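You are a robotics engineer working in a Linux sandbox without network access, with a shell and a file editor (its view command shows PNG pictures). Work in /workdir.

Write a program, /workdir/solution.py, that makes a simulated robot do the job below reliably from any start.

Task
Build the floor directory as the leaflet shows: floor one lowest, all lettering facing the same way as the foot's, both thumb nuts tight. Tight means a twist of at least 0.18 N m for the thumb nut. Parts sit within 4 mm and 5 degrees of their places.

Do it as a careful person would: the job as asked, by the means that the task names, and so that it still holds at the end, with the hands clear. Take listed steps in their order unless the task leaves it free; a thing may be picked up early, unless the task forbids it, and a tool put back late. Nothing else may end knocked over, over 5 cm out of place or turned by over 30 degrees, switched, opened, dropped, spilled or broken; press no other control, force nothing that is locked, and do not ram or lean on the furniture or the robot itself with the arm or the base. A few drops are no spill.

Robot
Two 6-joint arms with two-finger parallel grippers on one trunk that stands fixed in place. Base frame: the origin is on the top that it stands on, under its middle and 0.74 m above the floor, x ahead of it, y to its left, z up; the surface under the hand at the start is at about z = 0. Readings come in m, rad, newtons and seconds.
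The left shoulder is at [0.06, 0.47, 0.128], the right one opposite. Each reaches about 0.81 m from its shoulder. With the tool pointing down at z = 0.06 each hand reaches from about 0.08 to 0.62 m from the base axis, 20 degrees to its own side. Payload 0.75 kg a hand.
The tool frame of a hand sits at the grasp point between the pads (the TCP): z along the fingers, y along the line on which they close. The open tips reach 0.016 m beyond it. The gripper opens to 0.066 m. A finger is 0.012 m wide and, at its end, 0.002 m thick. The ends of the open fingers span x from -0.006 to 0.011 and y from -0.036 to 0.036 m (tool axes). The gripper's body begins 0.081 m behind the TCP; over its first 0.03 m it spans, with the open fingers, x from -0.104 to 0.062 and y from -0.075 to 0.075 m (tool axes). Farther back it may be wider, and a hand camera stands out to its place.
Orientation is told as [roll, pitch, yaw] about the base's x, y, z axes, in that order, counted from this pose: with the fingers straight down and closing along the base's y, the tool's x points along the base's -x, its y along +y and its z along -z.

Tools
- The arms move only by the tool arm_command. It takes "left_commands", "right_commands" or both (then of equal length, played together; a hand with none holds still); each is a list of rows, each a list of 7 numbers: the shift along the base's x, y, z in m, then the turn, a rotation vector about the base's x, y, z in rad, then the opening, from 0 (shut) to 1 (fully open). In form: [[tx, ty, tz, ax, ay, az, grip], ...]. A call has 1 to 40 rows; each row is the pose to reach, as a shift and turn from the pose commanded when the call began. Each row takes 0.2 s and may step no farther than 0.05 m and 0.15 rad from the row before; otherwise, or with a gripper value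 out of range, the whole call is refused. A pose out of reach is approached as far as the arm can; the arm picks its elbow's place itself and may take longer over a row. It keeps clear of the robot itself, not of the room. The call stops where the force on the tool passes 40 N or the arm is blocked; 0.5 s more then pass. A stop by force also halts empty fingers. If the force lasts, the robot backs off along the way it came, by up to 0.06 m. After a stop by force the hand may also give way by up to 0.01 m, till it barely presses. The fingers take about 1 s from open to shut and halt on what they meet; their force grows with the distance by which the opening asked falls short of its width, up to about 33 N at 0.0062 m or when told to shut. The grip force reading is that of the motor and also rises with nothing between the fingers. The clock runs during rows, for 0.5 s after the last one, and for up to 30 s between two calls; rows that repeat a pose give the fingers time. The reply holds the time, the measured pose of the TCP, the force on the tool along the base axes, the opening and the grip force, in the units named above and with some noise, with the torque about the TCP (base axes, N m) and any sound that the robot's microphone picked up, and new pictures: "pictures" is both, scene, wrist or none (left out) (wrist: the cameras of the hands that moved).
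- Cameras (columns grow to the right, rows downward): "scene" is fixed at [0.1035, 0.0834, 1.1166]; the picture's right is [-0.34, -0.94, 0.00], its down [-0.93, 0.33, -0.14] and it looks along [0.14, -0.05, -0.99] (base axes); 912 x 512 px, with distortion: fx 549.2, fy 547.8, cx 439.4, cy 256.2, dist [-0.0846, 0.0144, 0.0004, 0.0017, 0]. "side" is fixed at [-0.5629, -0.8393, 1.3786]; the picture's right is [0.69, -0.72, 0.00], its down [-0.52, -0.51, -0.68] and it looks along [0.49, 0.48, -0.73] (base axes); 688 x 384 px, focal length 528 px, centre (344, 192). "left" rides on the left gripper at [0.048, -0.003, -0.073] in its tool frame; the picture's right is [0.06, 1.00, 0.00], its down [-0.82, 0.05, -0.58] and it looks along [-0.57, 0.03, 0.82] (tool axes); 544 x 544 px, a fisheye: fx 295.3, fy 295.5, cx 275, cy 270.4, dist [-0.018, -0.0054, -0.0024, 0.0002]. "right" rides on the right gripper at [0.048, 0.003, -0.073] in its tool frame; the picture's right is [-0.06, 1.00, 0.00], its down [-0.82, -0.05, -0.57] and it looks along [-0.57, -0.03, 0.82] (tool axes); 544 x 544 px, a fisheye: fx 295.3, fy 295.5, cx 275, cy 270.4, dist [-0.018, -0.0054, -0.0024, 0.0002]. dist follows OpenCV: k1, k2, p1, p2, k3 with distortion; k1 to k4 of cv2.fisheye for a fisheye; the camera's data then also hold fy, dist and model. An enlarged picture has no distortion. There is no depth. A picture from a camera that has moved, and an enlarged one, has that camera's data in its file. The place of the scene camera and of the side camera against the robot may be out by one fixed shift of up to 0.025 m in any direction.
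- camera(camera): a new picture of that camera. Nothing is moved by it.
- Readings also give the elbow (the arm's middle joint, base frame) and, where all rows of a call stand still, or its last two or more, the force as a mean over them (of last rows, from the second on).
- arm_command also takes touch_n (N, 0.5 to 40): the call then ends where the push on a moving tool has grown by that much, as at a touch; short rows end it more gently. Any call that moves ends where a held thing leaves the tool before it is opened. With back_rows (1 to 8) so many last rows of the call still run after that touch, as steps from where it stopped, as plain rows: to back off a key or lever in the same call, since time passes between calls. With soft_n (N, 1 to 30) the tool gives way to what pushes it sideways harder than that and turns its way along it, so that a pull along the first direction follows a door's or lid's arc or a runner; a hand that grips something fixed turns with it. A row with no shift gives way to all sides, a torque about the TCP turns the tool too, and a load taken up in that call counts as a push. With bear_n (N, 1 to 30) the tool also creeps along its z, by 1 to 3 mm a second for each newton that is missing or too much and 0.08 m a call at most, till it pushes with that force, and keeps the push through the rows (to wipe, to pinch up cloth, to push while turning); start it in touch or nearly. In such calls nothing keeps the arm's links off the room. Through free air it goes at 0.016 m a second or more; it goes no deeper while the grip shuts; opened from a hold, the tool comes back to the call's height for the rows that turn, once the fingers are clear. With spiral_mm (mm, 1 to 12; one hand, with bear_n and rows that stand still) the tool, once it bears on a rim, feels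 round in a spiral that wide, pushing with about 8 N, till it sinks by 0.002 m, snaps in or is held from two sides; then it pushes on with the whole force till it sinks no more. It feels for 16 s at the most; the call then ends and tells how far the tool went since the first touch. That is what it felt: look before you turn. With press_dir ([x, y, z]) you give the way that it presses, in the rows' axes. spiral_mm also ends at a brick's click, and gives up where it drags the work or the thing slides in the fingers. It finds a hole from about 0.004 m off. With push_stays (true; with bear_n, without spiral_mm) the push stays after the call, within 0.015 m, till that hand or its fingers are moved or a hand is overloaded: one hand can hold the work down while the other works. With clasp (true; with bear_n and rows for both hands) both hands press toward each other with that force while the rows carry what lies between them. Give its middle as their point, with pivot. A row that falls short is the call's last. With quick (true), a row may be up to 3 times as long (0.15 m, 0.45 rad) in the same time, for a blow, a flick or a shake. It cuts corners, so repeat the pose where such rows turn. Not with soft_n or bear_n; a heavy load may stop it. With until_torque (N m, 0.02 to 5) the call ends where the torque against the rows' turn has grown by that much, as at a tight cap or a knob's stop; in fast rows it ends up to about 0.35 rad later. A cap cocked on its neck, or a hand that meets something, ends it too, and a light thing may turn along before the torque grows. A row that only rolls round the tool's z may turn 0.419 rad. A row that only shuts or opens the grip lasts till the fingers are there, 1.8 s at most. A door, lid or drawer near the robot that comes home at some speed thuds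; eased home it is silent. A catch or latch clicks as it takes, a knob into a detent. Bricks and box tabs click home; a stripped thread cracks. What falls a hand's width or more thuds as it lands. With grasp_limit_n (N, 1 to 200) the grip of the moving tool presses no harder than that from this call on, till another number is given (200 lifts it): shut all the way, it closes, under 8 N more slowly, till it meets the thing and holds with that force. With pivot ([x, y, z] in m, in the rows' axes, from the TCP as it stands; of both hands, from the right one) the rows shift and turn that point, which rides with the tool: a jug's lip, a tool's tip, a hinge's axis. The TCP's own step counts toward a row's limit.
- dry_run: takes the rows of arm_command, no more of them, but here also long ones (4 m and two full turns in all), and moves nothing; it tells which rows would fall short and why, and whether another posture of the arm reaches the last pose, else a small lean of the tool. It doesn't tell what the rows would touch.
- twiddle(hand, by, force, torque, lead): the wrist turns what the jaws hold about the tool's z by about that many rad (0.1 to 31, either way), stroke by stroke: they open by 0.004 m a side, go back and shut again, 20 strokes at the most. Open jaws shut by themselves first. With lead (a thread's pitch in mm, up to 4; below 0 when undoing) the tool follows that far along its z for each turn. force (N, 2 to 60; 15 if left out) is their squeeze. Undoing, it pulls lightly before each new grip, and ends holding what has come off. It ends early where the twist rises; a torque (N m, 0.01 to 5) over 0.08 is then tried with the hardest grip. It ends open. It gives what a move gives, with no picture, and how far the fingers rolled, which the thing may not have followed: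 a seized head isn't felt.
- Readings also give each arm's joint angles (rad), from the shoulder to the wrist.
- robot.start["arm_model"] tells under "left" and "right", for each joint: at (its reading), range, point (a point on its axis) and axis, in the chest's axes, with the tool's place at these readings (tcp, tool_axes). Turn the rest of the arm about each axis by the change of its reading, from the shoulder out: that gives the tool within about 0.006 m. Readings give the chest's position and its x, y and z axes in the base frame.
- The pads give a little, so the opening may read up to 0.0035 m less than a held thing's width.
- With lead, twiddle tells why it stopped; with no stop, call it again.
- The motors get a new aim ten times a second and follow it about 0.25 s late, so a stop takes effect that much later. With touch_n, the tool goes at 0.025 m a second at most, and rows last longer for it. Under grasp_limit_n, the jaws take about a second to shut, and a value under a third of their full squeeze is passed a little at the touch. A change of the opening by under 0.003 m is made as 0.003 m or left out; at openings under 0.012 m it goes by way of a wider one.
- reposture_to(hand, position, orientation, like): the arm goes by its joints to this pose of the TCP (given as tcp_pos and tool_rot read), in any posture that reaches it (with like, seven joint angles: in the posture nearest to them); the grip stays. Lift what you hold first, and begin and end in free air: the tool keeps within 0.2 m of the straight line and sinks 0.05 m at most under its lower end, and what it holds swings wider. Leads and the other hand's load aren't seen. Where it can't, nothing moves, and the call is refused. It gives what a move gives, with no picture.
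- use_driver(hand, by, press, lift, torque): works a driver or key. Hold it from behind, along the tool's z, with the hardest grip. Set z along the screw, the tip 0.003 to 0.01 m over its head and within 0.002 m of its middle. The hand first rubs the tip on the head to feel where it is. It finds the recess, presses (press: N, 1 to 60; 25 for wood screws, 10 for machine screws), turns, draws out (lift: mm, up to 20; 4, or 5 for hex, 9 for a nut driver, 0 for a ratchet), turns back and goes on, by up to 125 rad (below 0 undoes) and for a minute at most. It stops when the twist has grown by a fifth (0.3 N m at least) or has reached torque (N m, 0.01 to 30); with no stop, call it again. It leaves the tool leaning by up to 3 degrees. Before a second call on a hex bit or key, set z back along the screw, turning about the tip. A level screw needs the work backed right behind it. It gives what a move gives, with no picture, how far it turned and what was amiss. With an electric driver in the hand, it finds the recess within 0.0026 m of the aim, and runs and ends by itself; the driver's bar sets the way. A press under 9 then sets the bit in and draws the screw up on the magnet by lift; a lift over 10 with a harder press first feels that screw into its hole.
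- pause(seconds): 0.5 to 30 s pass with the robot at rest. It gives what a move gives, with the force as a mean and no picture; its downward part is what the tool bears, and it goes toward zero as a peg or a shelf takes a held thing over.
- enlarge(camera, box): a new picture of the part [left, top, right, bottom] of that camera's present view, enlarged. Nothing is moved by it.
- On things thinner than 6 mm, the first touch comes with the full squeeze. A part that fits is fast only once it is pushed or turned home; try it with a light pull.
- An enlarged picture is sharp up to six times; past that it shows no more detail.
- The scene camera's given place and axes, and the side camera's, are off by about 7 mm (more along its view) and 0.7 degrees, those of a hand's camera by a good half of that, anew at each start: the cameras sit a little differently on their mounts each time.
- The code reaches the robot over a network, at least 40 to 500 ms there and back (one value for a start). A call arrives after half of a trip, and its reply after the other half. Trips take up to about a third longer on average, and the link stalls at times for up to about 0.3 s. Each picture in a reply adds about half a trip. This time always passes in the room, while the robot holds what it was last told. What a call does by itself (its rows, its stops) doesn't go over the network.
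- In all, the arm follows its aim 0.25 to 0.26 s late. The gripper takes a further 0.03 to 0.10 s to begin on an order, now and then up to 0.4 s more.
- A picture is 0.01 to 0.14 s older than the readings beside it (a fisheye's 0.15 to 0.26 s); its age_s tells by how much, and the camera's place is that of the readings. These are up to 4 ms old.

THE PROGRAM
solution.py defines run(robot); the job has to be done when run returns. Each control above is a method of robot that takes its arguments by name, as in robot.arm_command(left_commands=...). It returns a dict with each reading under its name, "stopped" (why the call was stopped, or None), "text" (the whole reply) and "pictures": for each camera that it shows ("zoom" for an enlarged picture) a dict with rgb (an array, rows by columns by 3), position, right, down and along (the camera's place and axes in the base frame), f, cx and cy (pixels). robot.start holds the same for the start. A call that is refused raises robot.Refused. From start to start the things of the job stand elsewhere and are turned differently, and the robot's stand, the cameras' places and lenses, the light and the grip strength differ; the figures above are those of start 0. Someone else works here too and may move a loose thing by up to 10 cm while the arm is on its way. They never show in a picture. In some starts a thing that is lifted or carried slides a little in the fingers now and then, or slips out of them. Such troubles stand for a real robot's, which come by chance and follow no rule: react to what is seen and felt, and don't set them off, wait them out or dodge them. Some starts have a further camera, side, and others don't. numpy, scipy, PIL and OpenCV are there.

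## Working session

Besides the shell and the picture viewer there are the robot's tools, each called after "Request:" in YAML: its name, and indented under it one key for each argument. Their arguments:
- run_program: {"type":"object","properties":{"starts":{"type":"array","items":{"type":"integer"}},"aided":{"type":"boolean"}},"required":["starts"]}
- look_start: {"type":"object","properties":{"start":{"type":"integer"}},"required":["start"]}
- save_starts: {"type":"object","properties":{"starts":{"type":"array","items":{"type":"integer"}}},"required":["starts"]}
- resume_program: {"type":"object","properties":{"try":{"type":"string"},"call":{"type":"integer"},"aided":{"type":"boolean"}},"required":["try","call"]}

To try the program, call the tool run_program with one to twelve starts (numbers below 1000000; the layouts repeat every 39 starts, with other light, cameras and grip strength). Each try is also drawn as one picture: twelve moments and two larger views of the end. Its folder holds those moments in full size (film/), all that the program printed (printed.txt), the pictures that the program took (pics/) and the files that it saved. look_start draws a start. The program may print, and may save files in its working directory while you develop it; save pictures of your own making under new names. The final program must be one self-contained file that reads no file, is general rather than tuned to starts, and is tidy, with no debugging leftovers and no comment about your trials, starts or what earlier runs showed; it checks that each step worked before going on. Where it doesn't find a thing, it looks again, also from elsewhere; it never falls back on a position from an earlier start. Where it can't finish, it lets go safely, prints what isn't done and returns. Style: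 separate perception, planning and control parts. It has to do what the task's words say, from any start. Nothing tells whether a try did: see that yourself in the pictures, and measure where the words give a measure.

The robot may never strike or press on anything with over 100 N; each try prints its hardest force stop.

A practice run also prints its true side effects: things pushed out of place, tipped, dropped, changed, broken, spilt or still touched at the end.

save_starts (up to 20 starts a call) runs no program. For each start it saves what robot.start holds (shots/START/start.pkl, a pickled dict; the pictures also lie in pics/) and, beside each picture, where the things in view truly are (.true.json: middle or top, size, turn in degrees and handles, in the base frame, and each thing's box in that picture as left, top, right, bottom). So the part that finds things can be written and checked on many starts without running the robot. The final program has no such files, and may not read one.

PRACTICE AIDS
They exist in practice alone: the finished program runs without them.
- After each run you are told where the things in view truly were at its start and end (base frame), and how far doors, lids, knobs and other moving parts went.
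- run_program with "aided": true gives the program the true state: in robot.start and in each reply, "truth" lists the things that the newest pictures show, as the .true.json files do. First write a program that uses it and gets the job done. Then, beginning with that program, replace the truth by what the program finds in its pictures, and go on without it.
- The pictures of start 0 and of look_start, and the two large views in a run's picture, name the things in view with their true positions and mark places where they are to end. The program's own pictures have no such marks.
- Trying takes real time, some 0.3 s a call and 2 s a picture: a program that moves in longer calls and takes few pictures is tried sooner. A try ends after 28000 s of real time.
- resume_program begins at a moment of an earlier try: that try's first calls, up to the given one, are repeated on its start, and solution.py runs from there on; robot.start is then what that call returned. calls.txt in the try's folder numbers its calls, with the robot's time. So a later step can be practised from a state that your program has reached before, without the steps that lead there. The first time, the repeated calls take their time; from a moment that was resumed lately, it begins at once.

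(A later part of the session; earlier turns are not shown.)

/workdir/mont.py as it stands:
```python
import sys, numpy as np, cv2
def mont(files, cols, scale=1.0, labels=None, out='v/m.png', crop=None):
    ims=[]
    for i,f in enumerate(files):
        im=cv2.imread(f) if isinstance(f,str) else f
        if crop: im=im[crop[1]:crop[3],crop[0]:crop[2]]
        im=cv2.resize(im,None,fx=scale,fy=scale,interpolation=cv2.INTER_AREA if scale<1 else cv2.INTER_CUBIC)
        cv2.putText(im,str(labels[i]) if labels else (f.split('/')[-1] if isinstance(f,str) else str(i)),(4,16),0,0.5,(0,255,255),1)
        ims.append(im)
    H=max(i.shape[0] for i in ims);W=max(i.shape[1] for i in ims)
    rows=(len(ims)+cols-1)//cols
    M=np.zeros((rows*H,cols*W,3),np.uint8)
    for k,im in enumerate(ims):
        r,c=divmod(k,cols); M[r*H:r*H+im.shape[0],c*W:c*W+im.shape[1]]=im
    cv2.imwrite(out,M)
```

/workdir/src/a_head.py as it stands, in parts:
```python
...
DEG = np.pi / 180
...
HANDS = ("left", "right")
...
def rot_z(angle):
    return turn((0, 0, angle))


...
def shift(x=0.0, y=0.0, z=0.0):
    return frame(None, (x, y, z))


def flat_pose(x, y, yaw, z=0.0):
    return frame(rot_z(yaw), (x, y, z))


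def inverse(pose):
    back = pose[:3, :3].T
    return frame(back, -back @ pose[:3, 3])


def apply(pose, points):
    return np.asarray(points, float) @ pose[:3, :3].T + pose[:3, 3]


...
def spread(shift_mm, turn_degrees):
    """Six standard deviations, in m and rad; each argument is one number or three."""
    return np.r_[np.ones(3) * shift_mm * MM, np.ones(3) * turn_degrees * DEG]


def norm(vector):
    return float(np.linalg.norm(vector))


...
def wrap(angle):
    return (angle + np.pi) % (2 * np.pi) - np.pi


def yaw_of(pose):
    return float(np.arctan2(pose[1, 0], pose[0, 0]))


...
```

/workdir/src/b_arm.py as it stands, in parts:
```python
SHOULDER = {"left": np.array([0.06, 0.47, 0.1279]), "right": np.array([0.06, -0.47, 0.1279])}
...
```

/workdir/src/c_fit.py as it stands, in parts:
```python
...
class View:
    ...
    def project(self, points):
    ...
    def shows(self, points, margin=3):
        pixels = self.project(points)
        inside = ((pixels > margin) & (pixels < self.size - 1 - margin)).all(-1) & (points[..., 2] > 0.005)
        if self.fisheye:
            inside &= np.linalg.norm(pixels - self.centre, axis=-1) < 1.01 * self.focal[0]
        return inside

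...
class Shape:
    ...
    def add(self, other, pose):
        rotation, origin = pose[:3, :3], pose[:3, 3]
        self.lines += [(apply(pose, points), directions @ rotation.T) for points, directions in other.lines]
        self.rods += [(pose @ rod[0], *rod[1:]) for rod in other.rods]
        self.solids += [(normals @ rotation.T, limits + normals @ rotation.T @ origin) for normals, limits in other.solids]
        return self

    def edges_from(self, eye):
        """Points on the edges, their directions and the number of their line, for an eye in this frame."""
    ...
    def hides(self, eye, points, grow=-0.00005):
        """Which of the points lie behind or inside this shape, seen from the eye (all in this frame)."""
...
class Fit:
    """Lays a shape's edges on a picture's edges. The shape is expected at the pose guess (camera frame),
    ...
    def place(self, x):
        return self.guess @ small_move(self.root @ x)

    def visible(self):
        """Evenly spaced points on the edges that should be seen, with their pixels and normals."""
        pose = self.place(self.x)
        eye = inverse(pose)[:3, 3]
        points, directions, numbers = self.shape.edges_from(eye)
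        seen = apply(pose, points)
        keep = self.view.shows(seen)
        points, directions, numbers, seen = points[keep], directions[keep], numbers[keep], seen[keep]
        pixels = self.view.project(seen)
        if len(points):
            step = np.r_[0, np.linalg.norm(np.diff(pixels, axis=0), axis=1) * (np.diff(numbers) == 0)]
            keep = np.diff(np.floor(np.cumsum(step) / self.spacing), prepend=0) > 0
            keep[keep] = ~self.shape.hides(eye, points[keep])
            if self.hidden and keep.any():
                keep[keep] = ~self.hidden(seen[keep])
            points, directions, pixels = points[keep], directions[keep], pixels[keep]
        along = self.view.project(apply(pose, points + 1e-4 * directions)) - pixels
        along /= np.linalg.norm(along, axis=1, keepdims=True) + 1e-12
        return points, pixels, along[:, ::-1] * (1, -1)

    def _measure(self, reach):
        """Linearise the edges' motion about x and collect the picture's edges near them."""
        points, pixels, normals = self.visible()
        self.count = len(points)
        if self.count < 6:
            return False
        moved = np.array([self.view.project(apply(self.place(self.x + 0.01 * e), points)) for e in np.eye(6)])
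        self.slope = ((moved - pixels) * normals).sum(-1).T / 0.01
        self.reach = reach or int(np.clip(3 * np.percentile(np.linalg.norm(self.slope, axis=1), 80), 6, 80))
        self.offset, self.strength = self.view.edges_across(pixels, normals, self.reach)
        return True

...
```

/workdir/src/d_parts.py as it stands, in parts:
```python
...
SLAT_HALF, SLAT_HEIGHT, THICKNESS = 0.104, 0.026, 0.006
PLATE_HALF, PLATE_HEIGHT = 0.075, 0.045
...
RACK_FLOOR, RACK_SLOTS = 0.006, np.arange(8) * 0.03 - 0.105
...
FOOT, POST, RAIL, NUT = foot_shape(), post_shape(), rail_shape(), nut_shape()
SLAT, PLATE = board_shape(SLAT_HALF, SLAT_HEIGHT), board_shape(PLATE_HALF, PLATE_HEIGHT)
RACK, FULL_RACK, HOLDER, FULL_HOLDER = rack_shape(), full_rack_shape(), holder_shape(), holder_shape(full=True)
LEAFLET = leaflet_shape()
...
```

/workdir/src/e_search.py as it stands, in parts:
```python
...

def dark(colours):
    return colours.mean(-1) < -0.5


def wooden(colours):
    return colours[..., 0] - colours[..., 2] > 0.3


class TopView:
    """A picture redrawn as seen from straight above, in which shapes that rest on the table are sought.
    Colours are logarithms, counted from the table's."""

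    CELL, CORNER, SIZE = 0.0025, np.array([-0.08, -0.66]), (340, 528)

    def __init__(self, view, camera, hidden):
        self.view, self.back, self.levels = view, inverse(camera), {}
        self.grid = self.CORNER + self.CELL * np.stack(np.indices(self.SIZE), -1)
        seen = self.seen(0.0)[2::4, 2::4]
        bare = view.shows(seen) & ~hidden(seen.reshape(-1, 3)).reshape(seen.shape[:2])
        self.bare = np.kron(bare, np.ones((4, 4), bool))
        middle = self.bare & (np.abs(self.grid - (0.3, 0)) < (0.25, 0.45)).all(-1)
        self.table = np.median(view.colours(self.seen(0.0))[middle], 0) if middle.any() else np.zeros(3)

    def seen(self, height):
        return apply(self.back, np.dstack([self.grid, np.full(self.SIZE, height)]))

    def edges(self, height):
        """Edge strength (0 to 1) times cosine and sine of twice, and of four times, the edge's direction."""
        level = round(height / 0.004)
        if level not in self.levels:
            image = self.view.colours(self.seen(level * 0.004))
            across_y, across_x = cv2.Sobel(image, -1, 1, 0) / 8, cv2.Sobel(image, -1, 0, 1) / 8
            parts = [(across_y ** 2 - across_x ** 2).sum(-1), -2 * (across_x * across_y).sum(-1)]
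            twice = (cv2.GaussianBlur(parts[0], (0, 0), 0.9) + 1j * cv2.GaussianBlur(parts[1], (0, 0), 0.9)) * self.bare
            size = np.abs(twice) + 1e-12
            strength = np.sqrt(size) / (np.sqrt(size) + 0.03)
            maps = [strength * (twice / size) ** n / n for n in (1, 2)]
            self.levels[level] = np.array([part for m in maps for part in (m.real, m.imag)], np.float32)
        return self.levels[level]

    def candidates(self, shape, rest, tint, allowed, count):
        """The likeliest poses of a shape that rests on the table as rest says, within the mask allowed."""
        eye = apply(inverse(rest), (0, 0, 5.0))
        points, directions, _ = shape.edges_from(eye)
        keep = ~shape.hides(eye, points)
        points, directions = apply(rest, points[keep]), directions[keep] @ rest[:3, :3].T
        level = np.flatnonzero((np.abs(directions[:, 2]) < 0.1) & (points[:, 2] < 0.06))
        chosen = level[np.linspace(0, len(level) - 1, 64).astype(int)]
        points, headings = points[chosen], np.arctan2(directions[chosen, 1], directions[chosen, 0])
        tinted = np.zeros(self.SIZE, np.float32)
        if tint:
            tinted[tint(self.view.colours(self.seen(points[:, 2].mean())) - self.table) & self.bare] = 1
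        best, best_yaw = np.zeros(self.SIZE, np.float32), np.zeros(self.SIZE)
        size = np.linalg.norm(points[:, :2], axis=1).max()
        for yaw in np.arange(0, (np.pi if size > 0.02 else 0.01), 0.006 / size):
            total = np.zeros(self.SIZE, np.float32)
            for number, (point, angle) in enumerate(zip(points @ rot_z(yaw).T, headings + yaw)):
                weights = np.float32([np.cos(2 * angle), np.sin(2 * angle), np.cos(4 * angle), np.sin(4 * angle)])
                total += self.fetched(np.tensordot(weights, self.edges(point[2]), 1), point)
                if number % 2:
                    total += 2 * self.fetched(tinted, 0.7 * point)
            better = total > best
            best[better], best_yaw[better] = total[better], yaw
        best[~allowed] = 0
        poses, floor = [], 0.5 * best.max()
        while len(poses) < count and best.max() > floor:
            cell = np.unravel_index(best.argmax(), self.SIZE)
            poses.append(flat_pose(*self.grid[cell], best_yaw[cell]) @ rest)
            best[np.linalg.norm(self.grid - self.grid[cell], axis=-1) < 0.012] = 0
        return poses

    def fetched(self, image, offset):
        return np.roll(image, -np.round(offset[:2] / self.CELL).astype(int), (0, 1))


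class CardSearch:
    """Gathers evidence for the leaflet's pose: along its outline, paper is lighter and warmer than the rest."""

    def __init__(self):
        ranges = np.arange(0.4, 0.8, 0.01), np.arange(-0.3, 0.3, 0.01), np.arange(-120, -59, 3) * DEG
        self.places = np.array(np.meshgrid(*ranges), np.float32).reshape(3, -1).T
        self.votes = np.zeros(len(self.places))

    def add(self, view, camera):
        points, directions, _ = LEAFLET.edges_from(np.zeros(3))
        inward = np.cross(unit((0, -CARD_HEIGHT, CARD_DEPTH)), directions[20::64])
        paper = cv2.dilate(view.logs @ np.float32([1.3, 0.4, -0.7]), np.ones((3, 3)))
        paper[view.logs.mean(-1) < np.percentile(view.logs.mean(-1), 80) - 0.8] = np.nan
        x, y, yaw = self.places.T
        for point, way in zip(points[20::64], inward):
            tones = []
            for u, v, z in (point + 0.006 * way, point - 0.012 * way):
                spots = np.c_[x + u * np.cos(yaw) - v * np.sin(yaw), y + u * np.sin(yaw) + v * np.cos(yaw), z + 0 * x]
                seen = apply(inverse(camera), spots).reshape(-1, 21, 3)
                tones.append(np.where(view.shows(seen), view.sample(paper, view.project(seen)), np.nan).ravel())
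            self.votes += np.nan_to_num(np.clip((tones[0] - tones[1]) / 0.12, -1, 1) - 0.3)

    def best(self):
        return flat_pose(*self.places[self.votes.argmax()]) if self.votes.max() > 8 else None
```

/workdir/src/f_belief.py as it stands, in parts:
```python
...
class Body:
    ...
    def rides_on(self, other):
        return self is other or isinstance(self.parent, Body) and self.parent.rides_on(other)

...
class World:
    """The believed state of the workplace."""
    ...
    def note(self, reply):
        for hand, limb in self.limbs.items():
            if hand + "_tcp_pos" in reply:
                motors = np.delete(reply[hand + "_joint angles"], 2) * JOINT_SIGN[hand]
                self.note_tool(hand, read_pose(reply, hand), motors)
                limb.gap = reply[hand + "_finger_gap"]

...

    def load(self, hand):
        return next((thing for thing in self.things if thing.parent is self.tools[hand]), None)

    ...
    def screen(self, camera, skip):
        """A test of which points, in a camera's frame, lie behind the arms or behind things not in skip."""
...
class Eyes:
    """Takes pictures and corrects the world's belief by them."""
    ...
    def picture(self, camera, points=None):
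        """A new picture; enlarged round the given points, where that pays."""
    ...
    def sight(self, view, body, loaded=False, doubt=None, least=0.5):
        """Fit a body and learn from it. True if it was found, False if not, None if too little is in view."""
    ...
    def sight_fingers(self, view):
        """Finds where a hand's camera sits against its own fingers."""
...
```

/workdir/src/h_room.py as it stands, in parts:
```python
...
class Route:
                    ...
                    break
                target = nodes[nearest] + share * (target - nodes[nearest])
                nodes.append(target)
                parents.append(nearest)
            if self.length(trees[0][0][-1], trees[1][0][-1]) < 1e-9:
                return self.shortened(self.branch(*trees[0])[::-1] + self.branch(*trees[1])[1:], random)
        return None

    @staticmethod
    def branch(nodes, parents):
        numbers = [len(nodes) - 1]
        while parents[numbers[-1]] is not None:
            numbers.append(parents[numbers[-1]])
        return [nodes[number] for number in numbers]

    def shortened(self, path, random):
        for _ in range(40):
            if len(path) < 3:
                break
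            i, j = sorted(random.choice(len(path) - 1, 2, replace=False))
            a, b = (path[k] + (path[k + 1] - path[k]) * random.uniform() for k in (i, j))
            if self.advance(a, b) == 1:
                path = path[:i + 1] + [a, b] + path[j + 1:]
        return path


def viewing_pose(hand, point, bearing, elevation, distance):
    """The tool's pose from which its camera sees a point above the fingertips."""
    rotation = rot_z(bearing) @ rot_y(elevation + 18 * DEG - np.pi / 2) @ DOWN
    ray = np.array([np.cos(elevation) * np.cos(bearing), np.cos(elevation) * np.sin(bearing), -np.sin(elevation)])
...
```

```bash
cd /workdir && cat > src/g_survey.py <<'E'
# ======================================================================================================
# Perception: finding and telling apart the things of the job
# ======================================================================================================

ON_TABLE = spread((40, 40, 0.4), (0.1, 0.1, 10))
SOUGHT = {"foot": (FOOT, dark), "rack": (FULL_RACK, wooden), "holder": (FULL_HOLDER, wooden), "rail": (RAIL, None),
          "first nut": (NUT, dark), "second nut": (NUT, dark)}
BOARD_COLOURS = {"red": (150, 45, 45), "orange": (205, 115, 50), "yellow": (205, 170, 35), "green": (65, 120, 60),
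                 "blue": (55, 90, 160), "purple": (105, 65, 145), "grey": (110, 115, 125), "plate": (205, 205, 200)}
TABLE_COLOUR = (140, 165, 190)


class Survey:
    """Finds the things on the table, and finds them again when they are not where they were."""

    def __init__(self, world, eyes):
        self.world, self.eyes, self.card = world, eyes, CardSearch()

    def missing(self):
        return [name for name in SOUGHT if not self.world.thing(name)]

    def study(self, view, names=tuple(SOUGHT)):
        """Check the known things in a picture and search it for those that are still missing."""
        world = self.world
        for name in SOUGHT:
            thing = world.thing(name)
            found = thing and self.eyes.sight(view, thing, least=0.6)
            if found is not None:
                thing.votes += 1 if found else -1
                if thing.votes <= 0:
                    world.things.remove(thing)
        if view.camera in HANDS:
            self.card.add(view, world.cameras[view.camera].pose)
            if self.card.best() is not None:
                leaflet = world.thing("leaflet") or world.add("leaflet", LEAFLET, None, np.eye(4), np.zeros(6))
                leaflet.local = self.card.best()
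        for name in self.missing():
            pose = self.seek(view, *SOUGHT[name]) if name in names else None
            if pose is not None:
                thing = world.add(name, SOUGHT[name][0], None, pose, ON_TABLE)
                thing.votes = 1
                self.eyes.sight(view, thing, doubt=self.nearby(view, thing.shape))

    def nearby(self, view, shape):
        """How far a shape may truly lie from the spot at which it matched a view from above."""
        return spread((4, 4, 10), (1.5, 1.5, 2.5)) if shape is not NUT else spread(4, 1.5)

    def seek(self, view, shape, tint, rests=(np.eye(4),), skip=(), around=None, reach=0.14):
        """The pose in which a shape is seen resting on the table, or None."""
        camera, hidden = self.world.cameras[view.camera].pose, self.world.screen(view.camera, skip)
        top = TopView(view, camera, hidden)
        allowed = top.bare & (np.abs(top.grid - (0.33, 0)) < (0.35, 0.62)).all(-1)
        for centre, radius in [((0, 0), 0.05)] + [(SHOULDER[hand][:2], 0.1) for hand in HANDS]:
            allowed &= np.linalg.norm(top.grid - centre, axis=-1) > radius
        if around is not None:
            allowed &= np.linalg.norm(top.grid - around[:2], axis=-1) < reach
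        doubt, best, best_score = np.diag(self.nearby(view, shape) ** 2), None, 0.0
        for pose in (pose for rest in rests for pose in top.candidates(shape, rest, tint, allowed, 5)):
            fit = Fit(view, shape, inverse(camera) @ pose, doubt, hidden, starts=12, spacing=3)
            whole = len(Fit.outline(view, shape, fit.pose, None, 3)[0])
            if fit.count > max(13, 0.6 * whole) and fit.match > 0.7 and fit.score * fit.match > best_score:
                best, best_score = pose, fit.score * fit.match
        return best
E
python3 - <<'E'
p='/workdir/src/c_fit.py'; s=open(p).read()
a=s.index('    def visible(self):'); b=s.index('    def _measure(')
s=s[:a]+'''    @staticmethod
    def outline(view, shape, pose, hidden, spacing):
        """Evenly spaced points on the edges that should be seen, with their pixels and normals."""
        eye = inverse(pose)[:3, 3]
        points, directions, numbers = shape.edges_from(eye)
        seen = apply(pose, points)
        keep = view.shows(seen)
        points, directions, numbers, seen = points[keep], directions[keep], numbers[keep], seen[keep]
        pixels = view.project(seen)
        if len(points):
            step = np.r_[0, np.linalg.norm(np.diff(pixels, axis=0), axis=1) * (np.diff(numbers) == 0)]
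            keep = np.diff(np.floor(np.cumsum(step) / spacing), prepend=0) > 0
            keep[keep] = ~shape.hides(eye, points[keep])
            if hidden and keep.any():
                keep[keep] = ~hidden(seen[keep])
            points, directions, pixels = points[keep], directions[keep], pixels[keep]
        along = view.project(apply(pose, points + 1e-4 * directions)) - pixels
        along /= np.linalg.norm(along, axis=1, keepdims=True) + 1e-12
        return points, pixels, along[:, ::-1] * (1, -1)

'''+s[b:]
s=s.replace("points, pixels, normals = self.visible()","points, pixels, normals = self.outline(self.view, self.shape, self.place(self.x), self.hidden, self.spacing)")
open(p,'w').write(s)
p='/workdir/src/f_belief.py'; s=open(p).read()
s=s.replace('''    def load(self, hand):''','''    def thing(self, name):
        return next((thing for thing in self.things if thing.name == name), None)

    def load(self, hand):''')
open(p,'w').write(s)
E
cat > dev/fv.py <<'E'
import sys,glob,pickle,os,time
sys.path[:0]=['/workdir','/workdir/dev']
from mont import mont
def load(run,k=0): return pickle.load(open(sorted(glob.glob(f'/workdir/runs/{run:03d}_*'))[k]+'/data.pkl','rb'))
for f in sorted(glob.glob('/workdir/src/*.py')): exec(compile(open(f).read(),f,'exec'))
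np.set_printoptions(precision=4,suppress=True,linewidth=170)
L=pickle.load(open('/workdir/layouts.pkl','rb'))
def canvas(view,scale=1,gamma=0.8):
    im=(255*(view.rgb[...,::-1]/255)**gamma).astype(np.uint8); return cv2.resize(im,None,fx=scale,fy=scale,interpolation=cv2.INTER_CUBIC)
def dots(im,px,scale,color,r=12):
    for u in (px+.5)*scale-.5: cv2.circle(im,(int(u[0]*16),int(u[1]*16)),r,color,-1,cv2.LINE_AA,4)
def overlay(world,view,scale=1):
    im=canvas(view,scale); back=inverse(world.cameras[view.camera].pose)
    for t in world.things:
        dots(im,Fit.outline(view,t.shape,back@t.pose,world.screen(view.camera,[t]),5)[1],scale,(0,255,0))
    return im
E
cat > dev/s3.py <<'E'
from fv import *
class Fake:
    def __init__(s,st): s.start=st
ims=[];lab=[]
for k in map(int,sys.argv[1:]):
    d=load(9,k); s=int(sorted(glob.glob('runs/009_*'))[k].split('start')[1])
    world=World(d['start']); R=Fake(d['start']); eyes=Eyes(R,world); S=Survey(world,eyes); j=-1; t=time.time()
    for n,kw,r in d['log']:
        if n!='camera': world.note(r); continue
        j+=1; R.camera=lambda camera:r; v=eyes.picture(kw['camera'])
        if j in (2,3,4,5): eyes.sight_fingers(v)
        if j==0: S.study(v,('foot','rack','holder')); v0=v
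        if j in (6,7,9,10):
            S.study(v); ims.append(overlay(world,v)); lab.append(f'{s} {j}')
            print(s,j,{t.name[:6]:getattr(t,'votes',0) for t in world.things},round(time.time()-t))
    for t in world.things:
        T=[x for x in L[s] if norm(t.pose[:2,3]-x['centre'][:2])<.06 and x['name'].split()[-1] in ({'rack':'holder'}.get(t.name,t.name).split()[-1],)]
        print('   ',t.name,(t.pose[:3,3]*1e3).round(1),round(yaw_of(t.pose)/DEG,1),[(((t.pose[:2,3]-x['centre'][:2])*1e3).round(1).tolist(),x['yaw']) for x in T])
mont(ims,4,0.85,lab,'v/a.png')
E
python3 dev/s3.py 0 3 4
```

```text
1 6 {'foot': 2, 'rack': 2, 'holder': 1, 'leafle': 0} 15
1 7 {'foot': 3, 'rack': 3, 'holder': 1, 'leafle': 0, 'rail': 1, 'first ': 1, 'second': 1} 20
1 9 {'foot': 4, 'rack': 3, 'holder': 2, 'leafle': 0, 'rail': 2, 'first ': 2, 'second': 2} 22
1 10 {'foot': 5, 'rack': 4, 'holder': 3, 'leafle': 0, 'rail': 3, 'first ': 2, 'second': 2} 23
    foot [278.4 -16.8  -0.1] 90.4 [([-1.6, 3.2], -90.0)]
    rack [262.4 288.2  -0.1] 101.9 [([-3.6, 3.2], -79.0)]
    holder [ 273.  -276.7    0.1] 90.6 []
    leaflet [620. -10.   0.] -90.0 [([41.0, 5.0], -91.0)]
    rail [ 403.8 -211.2    0. ] 74.8 [([0.8, 3.8], -106.0)]
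    first nut [ 116.5 -226.5   -0. ] 0.0 [([0.5, 2.5], 51.0)]
    second nut [ 116.5 -226.5   -0. ] 0.0 [([0.5, 2.5], 51.0)]
24 6 {'foot': 2, 'rack': 2, 'holder': 1, 'leafle': 0, 'rail': 1, 'first ': 1, 'second': 1} 15
24 7 {'foot': 3, 'rack': 3, 'holder': 1, 'leafle': 0, 'rail': 2, 'first ': 2, 'second': 2} 17
24 9 {'foot': 4, 'rack': 4, 'holder': 2, 'leafle': 0, 'rail': 1, 'first ': 2, 'second': 3} 18
24 10 {'foot': 5, 'rack': 5, 'holder': 3, 'leafle': 0, 'first ': 3, 'second': 4, 'rail': 1} 22
    foot [279.  -22.7  -0.2] 89.9 [([-1.0, -2.7], -90.0)]
    rack [181.  244.6   0.1] 99.7 []
    holder [ 231.8 -262.6    0. ] 79.8 [([-0.2, -2.6], -100.0)]
    leaflet [610. -10.   0.] -93.0 [([37.0, -4.0], -90.0)]
    first nut [426.3  75.    0. ] 0.0 [([0.3, -3.0], 57.0)]
    second nut [  85.6 -146.2   -0. ] 0.0 [([-0.4, -1.2], -88.0)]
    rail [ 406.4 -243.6    0. ] 99.5 [([-1.6, -3.6], -80.0)]
28 6 {'rack': 2, 'holder': 1, 'leafle': 0, 'first ': 1, 'second': 1} 19
28 7 {'rack': 3, 'holder': 1, 'leafle': 0, 'first ': 1, 'second': 1, 'foot': 1, 'rail': 1} 26
28 9 {'rack': 4, 'leafle': 0, 'first ': 2, 'foot': 2, 'rail': 2, 'holder': 1, 'second': 1} 30
28 10 {'rack': 3, 'leafle': 0, 'first ': 3, 'foot': 3, 'rail': 3, 'holder': 2, 'second': 1} 31
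    rack [236.9 219.8   0.2] 79.2 [([-25.1, -4.2], -101.0)]
    leaflet [670. -80.   0.] -87.0 []
    first nut [ 83.7 -92.1  -0. ] -0.0 [([10.7, 0.9], -166.0)]
    foot [340.7 -65.9  -0.1] 90.8 [([10.7, 4.1], -90.0)]
    rail [ 473.8 -297.5    0. ] 93.3 [([13.8, 4.5], 93.0)]
    holder [ 326.8 -349.1   -0. ] 126.6 [([14.8, 3.9], -54.0)]
    second nut [-17.5  47.5   0. ] 0.0 []
```

View /workdir/v/a.png

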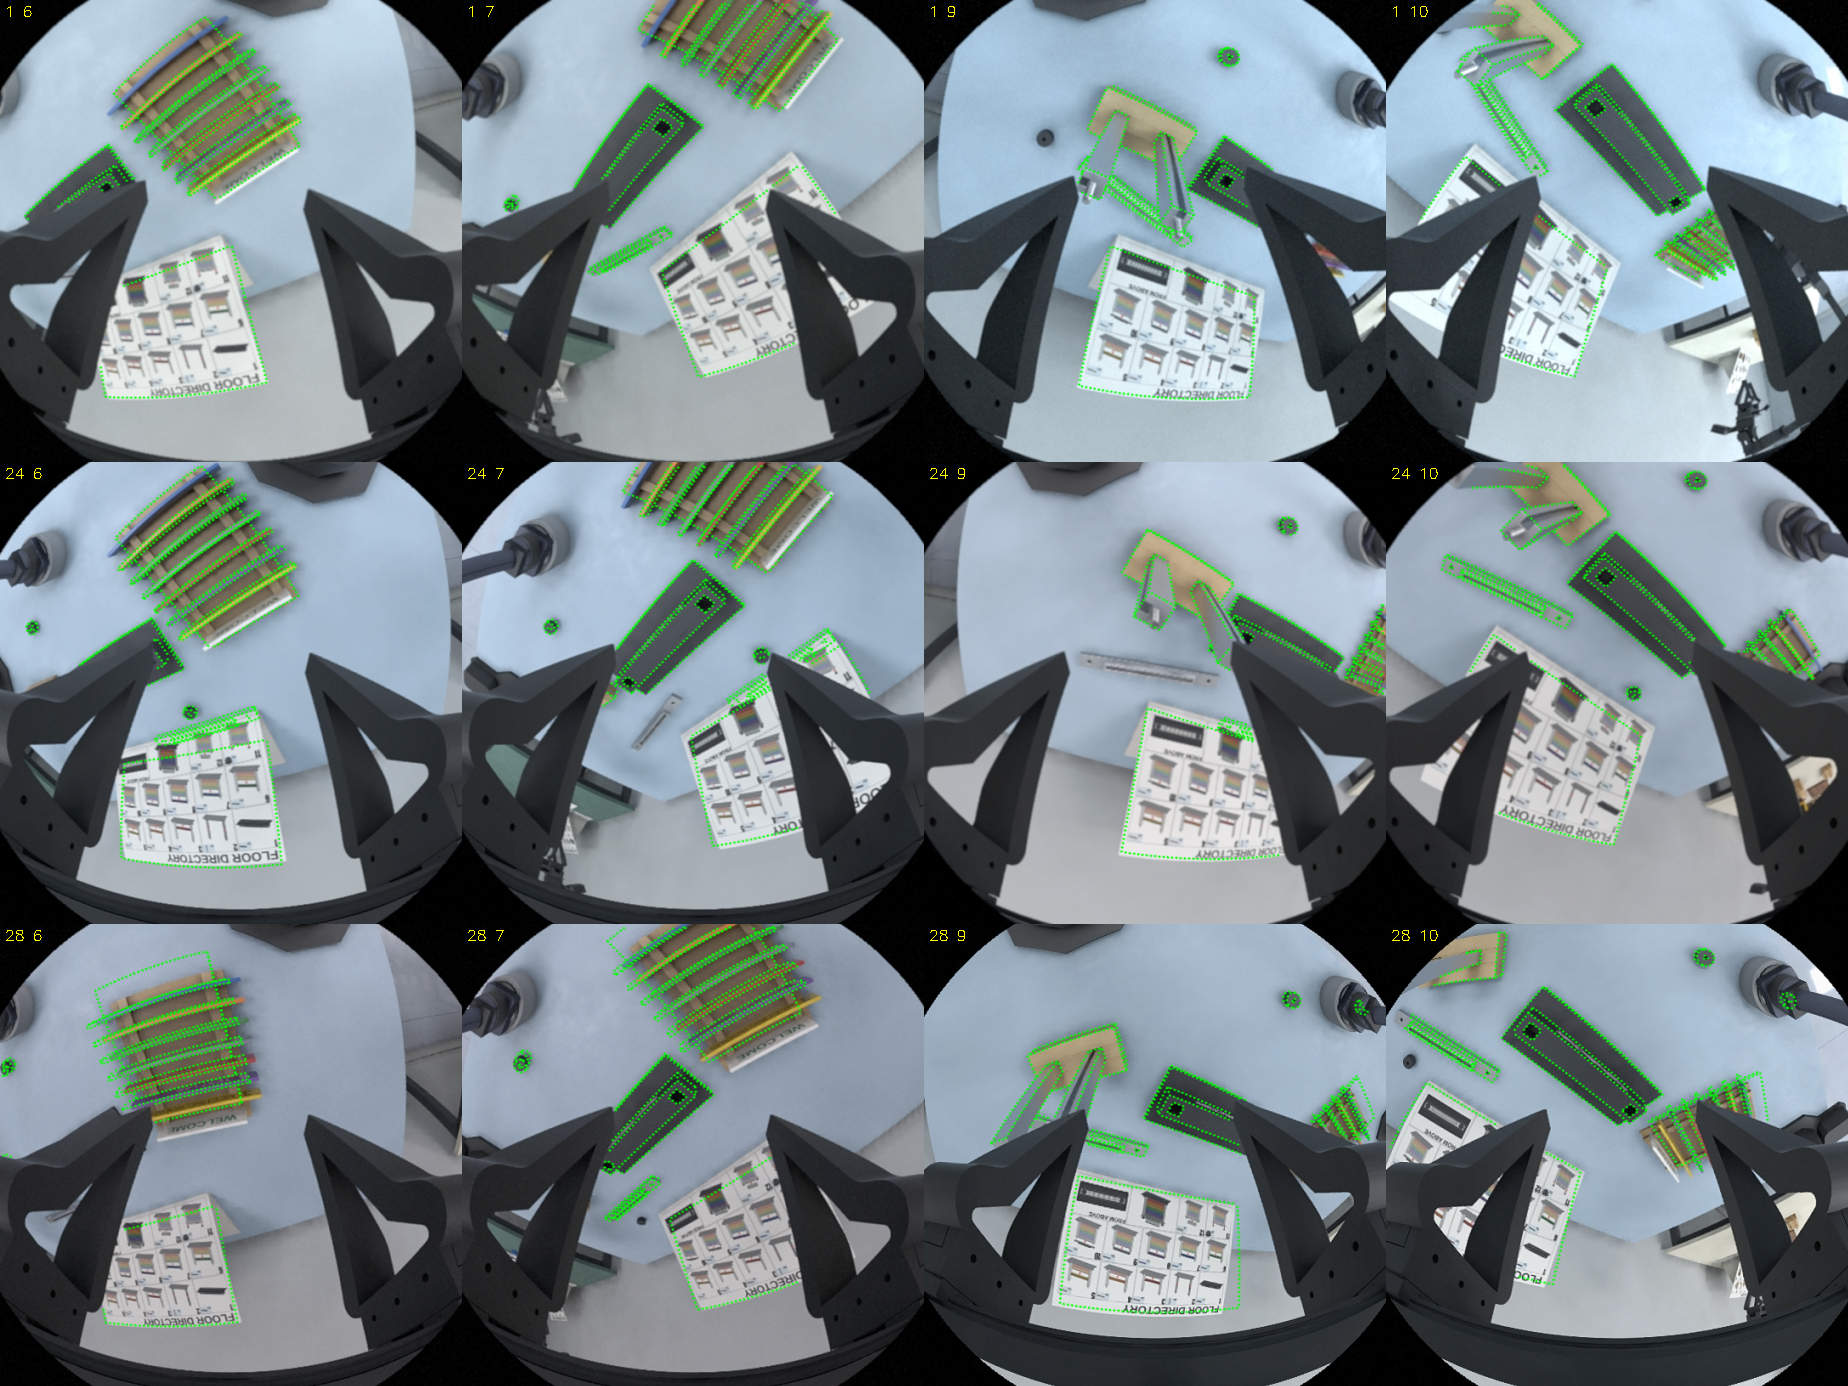

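```bash
cd /workdir && python3 - <<'E'
p='/workdir/src/e_search.py'; s=open(p).read()
a=s.index('def dark('); b=s.index('    def seen(')
s=s[:a]+'''def dark(colours):
    return colours.mean(-1) < -0.5


def wooden(colours):
    return colours[..., 0] - colours[..., 2] > 0.25


def plain(colours):
    return (np.abs(colours[..., 0] - colours[..., 2]) < 0.11) & (np.abs(colours.mean(-1) + 0.1) < 0.4)


class TopView:
    """A picture redrawn as seen from straight above, in which shapes that rest on the table are sought.
    Colours are logarithms, counted from the table's."""

    CELL, CORNER, SIZE = 0.0025, np.array([-0.08, -0.66]), (340, 528)

    def __init__(self, view, camera, hidden):
        self.view, self.back, self.levels = view, inverse(camera), {}
        self.grid = self.CORNER + self.CELL * np.stack(np.indices(self.SIZE), -1)
        seen = self.seen(0.0)[2::4, 2::4]
        shown = view.shows(seen) & (np.abs(self.grid[2::4, 2::4, 0] - 0.33) < 0.4)
        shown[shown] = ~hidden(seen[shown])
        self.shown = np.kron(shown, np.ones((4, 4), bool))
        self.table = table_colour(view, camera, hidden)
        self.bare = self.tinted(plain, 0.0)

    def tinted(self, tint, height):
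        """1 where the colour is of this tint, -1 where it is not, 0 where nothing is seen."""
        return np.where(tint(self.view.colours(self.seen(height)) - self.table), 1, -1).astype(np.float32) * self.shown

'''+s[b:]
s=s.replace("0.9)) * self.bare","0.9)) * self.shown")
a=s.index('    def candidates('); b=s.index('class CardSearch')
s=s[:a]+'''    def candidates(self, shape, rest, tint, allowed, count):
        """The likeliest poses, within the mask allowed, of a shape that rests on the table as rest says.
        Its edges show, it has the tint, and the table round it is bare."""
        eye = apply(inverse(rest), (0, 0, 5.0))
        points, directions, _ = shape.edges_from(eye)
        keep = ~shape.hides(eye, points)
        points, directions = apply(rest, points[keep]), directions[keep] @ rest[:3, :3].T
        level = np.flatnonzero((np.abs(directions[:, 2]) < 0.1) & (points[:, 2] < 0.06))
        half = np.abs(points[level, :2]).max(0)
        chosen = level[np.linspace(0, len(level) - 1, 48).astype(int)]
        points, headings = points[chosen], np.arctan2(directions[chosen, 1], directions[chosen, 0])
        rim = np.array([(u, v) for u in np.linspace(-1, 1, 5) for v in np.linspace(-1, 1, 5) if max(abs(u), abs(v)) == 1])
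        regions = [(self.bare, rim * (half + 0.012))]
        if tint:
            regions.append((self.tinted(tint, points[:, 2].mean()), rim * half * np.resize((0.7, 0.5), (16, 1))))
        best, best_yaw = np.zeros(self.SIZE, np.float32), np.zeros(self.SIZE)
        for yaw in np.arange(0, (np.pi if norm(half) > 0.03 else 0.01), 0.007 / norm(half)):
            total, spin = np.zeros(self.SIZE, np.float32), rot_z(yaw)[:2, :2].T
            for point, angle in zip(points, headings + yaw):
                weights = np.float32([np.cos(2 * angle), np.sin(2 * angle), np.cos(4 * angle), np.sin(4 * angle)])
                total += self.fetched(np.tensordot(weights, self.edges(point[2]), 1), point[:2] @ spin)
            for image, spots in regions:
                share = sum(self.fetched(image, spot) for spot in spots @ spin)
                total += np.where(share > 2, share, -100)
            better = total > best
            best[better], best_yaw[better] = total[better], yaw
        best[~allowed] = 0
        poses, floor = [], 0.6 * best.max()
        while len(poses) < count and best.max() > floor:
            cell = np.unravel_index(best.argmax(), self.SIZE)
            poses.append(flat_pose(*self.grid[cell], best_yaw[cell]) @ rest)
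            best[np.linalg.norm(self.grid - self.grid[cell], axis=-1) < 0.012] = 0
        return poses

    def fetched(self, image, offset):
        return np.roll(image, -np.round(offset / self.CELL).astype(int), (0, 1))


def table_colour(view, camera, hidden):
    spots = np.array([(x, y, 0) for x in np.arange(0.05, 0.6, 0.02) for y in np.arange(-0.5, 0.5, 0.02)])
    seen = apply(inverse(camera), spots)
    seen = seen[view.shows(seen) & ~hidden(seen)]
    if not len(seen):
        return np.median(view.logs, (0, 1))
    colours = view.colours(seen)
    bluer = colours[:, 2] - colours[:, 0]
    return np.median(colours[bluer >= np.percentile(bluer, 45)], 0)


'''+s[b:]
s=s.replace("paper = cv2.dilate(view.logs @ np.float32([1.3, 0.4, -0.7]), np.ones((3, 3)))","paper = cv2.morphologyEx(view.logs @ np.float32([1.3, 0.4, -0.7]), cv2.MORPH_CLOSE, np.ones((25, 25)))")
s=s.replace("(point + 0.006 * way, point - 0.012 * way)","(point + 0.01 * way, point - 0.01 * way)")
open(p,'w').write(s)
E
cat > src/g_survey.py <<'E'
# ======================================================================================================
# Perception: finding and telling apart the things of the job
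# ======================================================================================================

ON_TABLE = spread((40, 40, 0.4), (0.1, 0.1, 10))
SOUGHT = {"foot": (FOOT, dark), "rack": (FULL_RACK, wooden), "holder": (FULL_HOLDER, wooden), "rail": (RAIL, None),
          "first nut": (NUT, dark), "second nut": (NUT, dark)}
BOARD_COLOURS = {"red": (0.1, -1.0, -1.1), "orange": (0.35, -0.3, -1.0), "yellow": (0.35, 0.05, -1.3),
                 "green": (-0.6, -0.3, -0.9), "blue": (-0.8, -0.55, -0.15), "purple": (-0.25, -0.8, -0.25),
                 "grey": (-0.2, -0.3, -0.35), "plate": (0.35, 0.2, 0.05)}


class Survey:
    """Finds the things on the table, and finds them again when they are not where they were."""

    def __init__(self, world, eyes):
        self.world, self.eyes, self.card, self.anchored, self.votes = world, eyes, CardSearch(), set(), {}

    def missing(self):
        return [name for name in SOUGHT if not self.world.thing(name)]

    def study(self, view):
        """Check the known things in a picture and search it for the missing ones.
        A camera's pictures count once it has seen the foot, which can't be taken for anything else."""
        for name in SOUGHT:
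            if self.world.thing(name):
                found = self.confirm(view, self.world.thing(name))
            else:
                found = self.discover(view, name)
            if name == "foot":
                if not found and view.camera not in self.anchored:
                    return
                self.anchored.add(view.camera)
                self.place_leaflet(view)

    def confirm(self, view, thing):
        found = self.eyes.sight(view, thing, loaded=True, least=0.6)
        self.votes[thing.name] += {True: 1, None: 0, False: -1}[found]
        if self.votes[thing.name] <= 0:
            self.world.things = [other for other in self.world.things if not other.rides_on(thing)]
        return found

    def discover(self, view, name):
        shape, tint = SOUGHT[name]
        poses = self.seek(view, shape, tint)
        if not poses:
            return False
        pose = poses[0] if np.sin(yaw_of(poses[0])) < 0 else poses[0] @ flat_pose(0, 0, np.pi)
        if name == "rack":
            options = [pose @ shift(y=0.03 * step) for step in (-1, 0, 1)]
            (mismatch, order), pose = min(((self.board_order(view, option), option) for option in options), key=lambda o: o[0])
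            if mismatch > 0.6:
                return False
        thing = self.world.add(name, RACK if name == "rack" else shape, None, pose, ON_TABLE)
        if name == "rack":
            for board, y in zip(order, RACK_SLOTS):
                self.world.add(board, PLATE if board == "plate" else SLAT, thing, shift(0, y, RACK_FLOOR),
                               spread((1.5, 0.7, 0.2), (2, 0.1, 0.4)))
        self.votes[name] = 1
        return self.eyes.sight(view, thing, loaded=True, doubt=self.nearby(view, thing))

    def place_leaflet(self, view):
        if view.camera in HANDS:
            self.card.add(view, self.world.cameras[view.camera].pose)
        if self.card.best() is not None:
            leaflet = self.world.thing("leaflet") or self.world.add("leaflet", LEAFLET, None, np.eye(4), np.zeros(6))
            leaflet.local = self.card.best()

    def nearby(self, view, thing=None):
        """How far a shape may truly lie from the spot at which it matched a view from above."""
        return spread(4, 1.5) if view.camera in self.anchored else spread((7, 7, 15), 3)

    def seek(self, view, shape, tint, rests=(np.eye(4),), skip=(), around=None, reach=0.14):
        """The poses in which a shape is seen resting on the table, the best first."""
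        camera, hidden = self.world.cameras[view.camera].pose, self.world.screen(view.camera, skip)
        top = TopView(view, camera, hidden)
        allowed = top.shown & (np.abs(top.grid - (0.35, 0)) < (0.35, 0.62)).all(-1)
        taken = [((0, 0), 0.06)] + [(SHOULDER[hand][:2], 0.1) for hand in HANDS]
        for centre, radius in taken + [(t.pose[:2, 3], 0.02) for t in self.world.things if t not in skip and not t.parent]:
            allowed &= np.linalg.norm(top.grid - centre, axis=-1) > radius
        if around is not None:
            allowed &= np.linalg.norm(top.grid - around[:2], axis=-1) < reach
        doubt, found = np.diag(self.nearby(view) ** 2), []
        for pose in (pose for rest in rests for pose in top.candidates(shape, rest, tint, allowed, 4)):
            fit = Fit(view, shape, inverse(camera) @ pose, doubt, hidden, starts=12, spacing=3)
            whole = len(Fit.outline(view, shape, fit.pose, None, 3)[0])
            if fit.count > max(13, 0.6 * whole) and fit.match > 0.7 and view.shows(fit.pose[:3, 3], 25):
                found.append((fit.score * fit.match, pose))
        return [pose for _, pose in sorted(found, key=lambda item: -item[0])]

    def board_order(self, view, rack):
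        """Which board stands in which slot of a rack at this pose, and the worst mismatch of a colour."""
        camera, hidden = self.world.cameras[view.camera].pose, self.world.screen(view.camera, ())
        table, names, costs = table_colour(view, camera, hidden), list(BOARD_COLOURS), np.full((8, 8), 9.0)
        for (slot, y), (number, name) in itertools.product(enumerate(RACK_SLOTS), enumerate(names)):
            height = RACK_FLOOR + (PLATE_HEIGHT if name == "plate" else SLAT_HEIGHT)
            for across in (-0.003, 0, 0.003):
                seen = apply(inverse(camera) @ rack, [(x, y + across, height) for x in np.linspace(-0.07, 0.07, 15)])
                seen = seen[view.shows(seen) & ~hidden(seen)]
                if len(seen) > 4:
                    off = np.median(view.colours(seen), 0) - table - BOARD_COLOURS[name]
                    costs[slot, number] = min(costs[slot, number], norm(off - 0.5 * off.mean()))
        slots, numbers = linear_sum_assignment(costs ** 2)
        return costs[slots, numbers].max(), [names[number] for number in numbers]
E
cat > dev/s3.py <<'E'
from fv import *
class Fake:
    def __init__(s,st): s.start=st
ims=[];lab=[];cols=[]
for k in map(int,sys.argv[1:]):
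    d=load(9,k); s=int(sorted(glob.glob('runs/009_*'))[k].split('start')[1])
    world=World(d['start']); R=Fake(d['start']); eyes=Eyes(R,world); S=Survey(world,eyes); t=time.time()
    P=[];last={}
    for n,kw,r in d['log']:
        if n!='camera': last=r
        else: P.append((kw['camera'],last,r))
    for j in (2,3,4,5,7,6,10,9,0):
        c,last,r=P[j]; world.note(last); R.camera=lambda camera:r; v=eyes.picture(c)
        if j in (2,3,4,5): eyes.sight_fingers(v); continue
        S.study(v)
        if j: ims.append(overlay(world,v)); lab.append(f'{s} {j}')
        rack=world.thing('rack')
        if j==6 and rack:
            cam=world.cameras[c].pose; tb=table_colour(v,cam,world.screen(c,()))
            cols.append({b.name:np.median(v.colours(apply(inverse(cam)@b.pose,[(x,0,.045 if b.name=='plate' else .026) for x in np.linspace(-.07,.07,15)])),0)-tb for b in world.things if b.parent is rack})
    print(s,S.votes,[t.name[:3] for t in world.things if t.parent],round(time.time()-t))
    for t in world.things:
        T=[x for x in L[s] if norm(t.pose[:2,3]-x['centre'][:2])<.06 and x['name'].split()[-1] in ({'rack':'holder'}.get(t.name,t.name).split()[-1],)]
        if not t.parent: print('  ',t.name[:6],[(*((t.pose[:2,3]-x['centre'][:2])*1e3).round().astype(int).tolist(),round(wrap(2*(yaw_of(t.pose)-x['yaw']*DEG))/2/DEG)) for x in T],end='')
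    print()
for n in BOARD_COLOURS: print(n,np.median([c[n] for c in cols],0),np.std([c[n] for c in cols],0))
mont(ims,8,0.45,lab,'v/a.png')
E
python3 dev/s3.py 0 1 2 3 4 5 6 7
```

```text
1 {'foot': 5, 'rack': 4, 'rail': 4, 'first nut': 3, 'second nut': 1, 'holder': 3} ['blu', 'ora', 'gre', 'gre', 'red', 'pur', 'yel', 'pla'] 16
   foot [(1, 6, 0)]   leafle [(41, 15, 1)]   rack [(0, 6, 1)]   rail [(3, 5, 1)]   first  [(3, 4, -51)]   second [(5, 14, -51)]   holder []
14 {'foot': 5, 'rail': 4, 'first nut': 4, 'rack': 3, 'holder': 4, 'second nut': 2} ['blu', 'ora', 'gre', 'gre', 'red', 'pur', 'yel', 'pla'] 22
   foot [(-4, 0, 0)]   leafle []   rail [(-6, 0, 0)]   first  [(-4, -1, -78)]   rack [(-3, 1, 0)]   holder [(-5, 0, 0)]   second [(-5, 0, -2)]
2 {'foot': 4, 'rack': 5, 'rail': 4, 'first nut': 4, 'second nut': 4, 'holder': 2} ['blu', 'ora', 'gre', 'gre', 'red', 'pur', 'yel', 'pla'] 23
   foot [(3, 2, 0)]   leafle []   rack [(2, 3, 0)]   rail [(4, 2, 1)]   first  [(3, 1, 13)]   second [(4, 1, -55)]   holder [(5, 1, 1)]
24 {'foot': 5, 'rack': 5, 'rail': 4, 'first nut': 5, 'second nut': 3, 'holder': 3} ['blu', 'ora', 'gre', 'gre', 'red', 'pur', 'yel', 'pla'] 19
   foot [(-3, -4, 0)]   leafle [(17, -4, 0)]   rack []   rail [(-3, -4, 0)]   first  [(-2, -3, 88)]   second [(-2, -3, -57)]   holder [(-1, -4, 0)]
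28 {'foot': 5, 'rack': 5, 'rail': 4, 'first nut': 4, 'second nut': 0, 'holder': 3} ['blu', 'ora', 'gre', 'gre', 'red', 'pur', 'yel', 'pla'] 21
   foot [(8, 6, 1)]   leafle []   rack [(4, 5, 0)]   rail [(12, 7, 1)]   first  [(9, 2, -14)]   holder [(13, 6, 1)]
34 {'foot': 5, 'rack': 5, 'first nut': 5, 'rail': 4, 'second nut': 3, 'holder': 2} ['blu', 'ora', 'gre', 'gre', 'red', 'pur', 'yel', 'pla'] 23
   foot [(-4, -2, 0)]   leafle []   rack [(-3, -1, -1)]   first  [(-4, -1, 54)]   rail []   second [(-3, -2, 63)]   holder [(-4, -2, 0)]
5 {'foot': 5, 'rack': 4, 'first nut': 3, 'rail': 3, 'second nut': 2, 'holder': 2} ['blu', 'ora', 'gre', 'gre', 'red', 'pur', 'yel', 'pla'] 24
   foot [(-8, -2, 0)]   leafle [(11, -5, 1)]   rack [(-9, -1, 0)]   first  [(-7, -1, 21)]   rail [(-5, 1, 1)]   second [(-7, -2, -57)]   holder []
6 {'foot': 5, 'rack': 3, 'holder': 2, 'rail': 4, 'first nut': 4, 'second nut': 1} ['ora', 'gre', 'gre', 'red', 'pur', 'yel', 'pla', 'blu'] 22
   foot [(2, -1, 0)]   leafle []   rack [(32, -4, 0)]   rail [(2, -1, 0)]   first  [(2, -1, 28)]   holder [(2, -1, 0)]   second [(2, -1, 72)]
red [ 0.0647 -0.8614 -1.0253] [0.0377 0.0564 0.0757]
orange [ 0.3089 -0.2813 -0.9236] [0.053  0.0809 0.1885]
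yellow [ 0.2708 -0.001  -0.986 ] [0.0424 0.0361 0.0317]
green [-0.6264 -0.248  -0.8011] [0.1286 0.076  0.1329]
blue [-0.5911 -0.4416 -0.1308] [0.2261 0.1524 0.0521]
purple [-0.3257 -0.7384 -0.2687] [0.0248 0.0287 0.036 ]
grey [-0.1971 -0.2692 -0.3206] [0.0536 0.0499 0.0531]
plate [0.3766 0.2675 0.1743] [0.0493 0.0432 0.0428]
```

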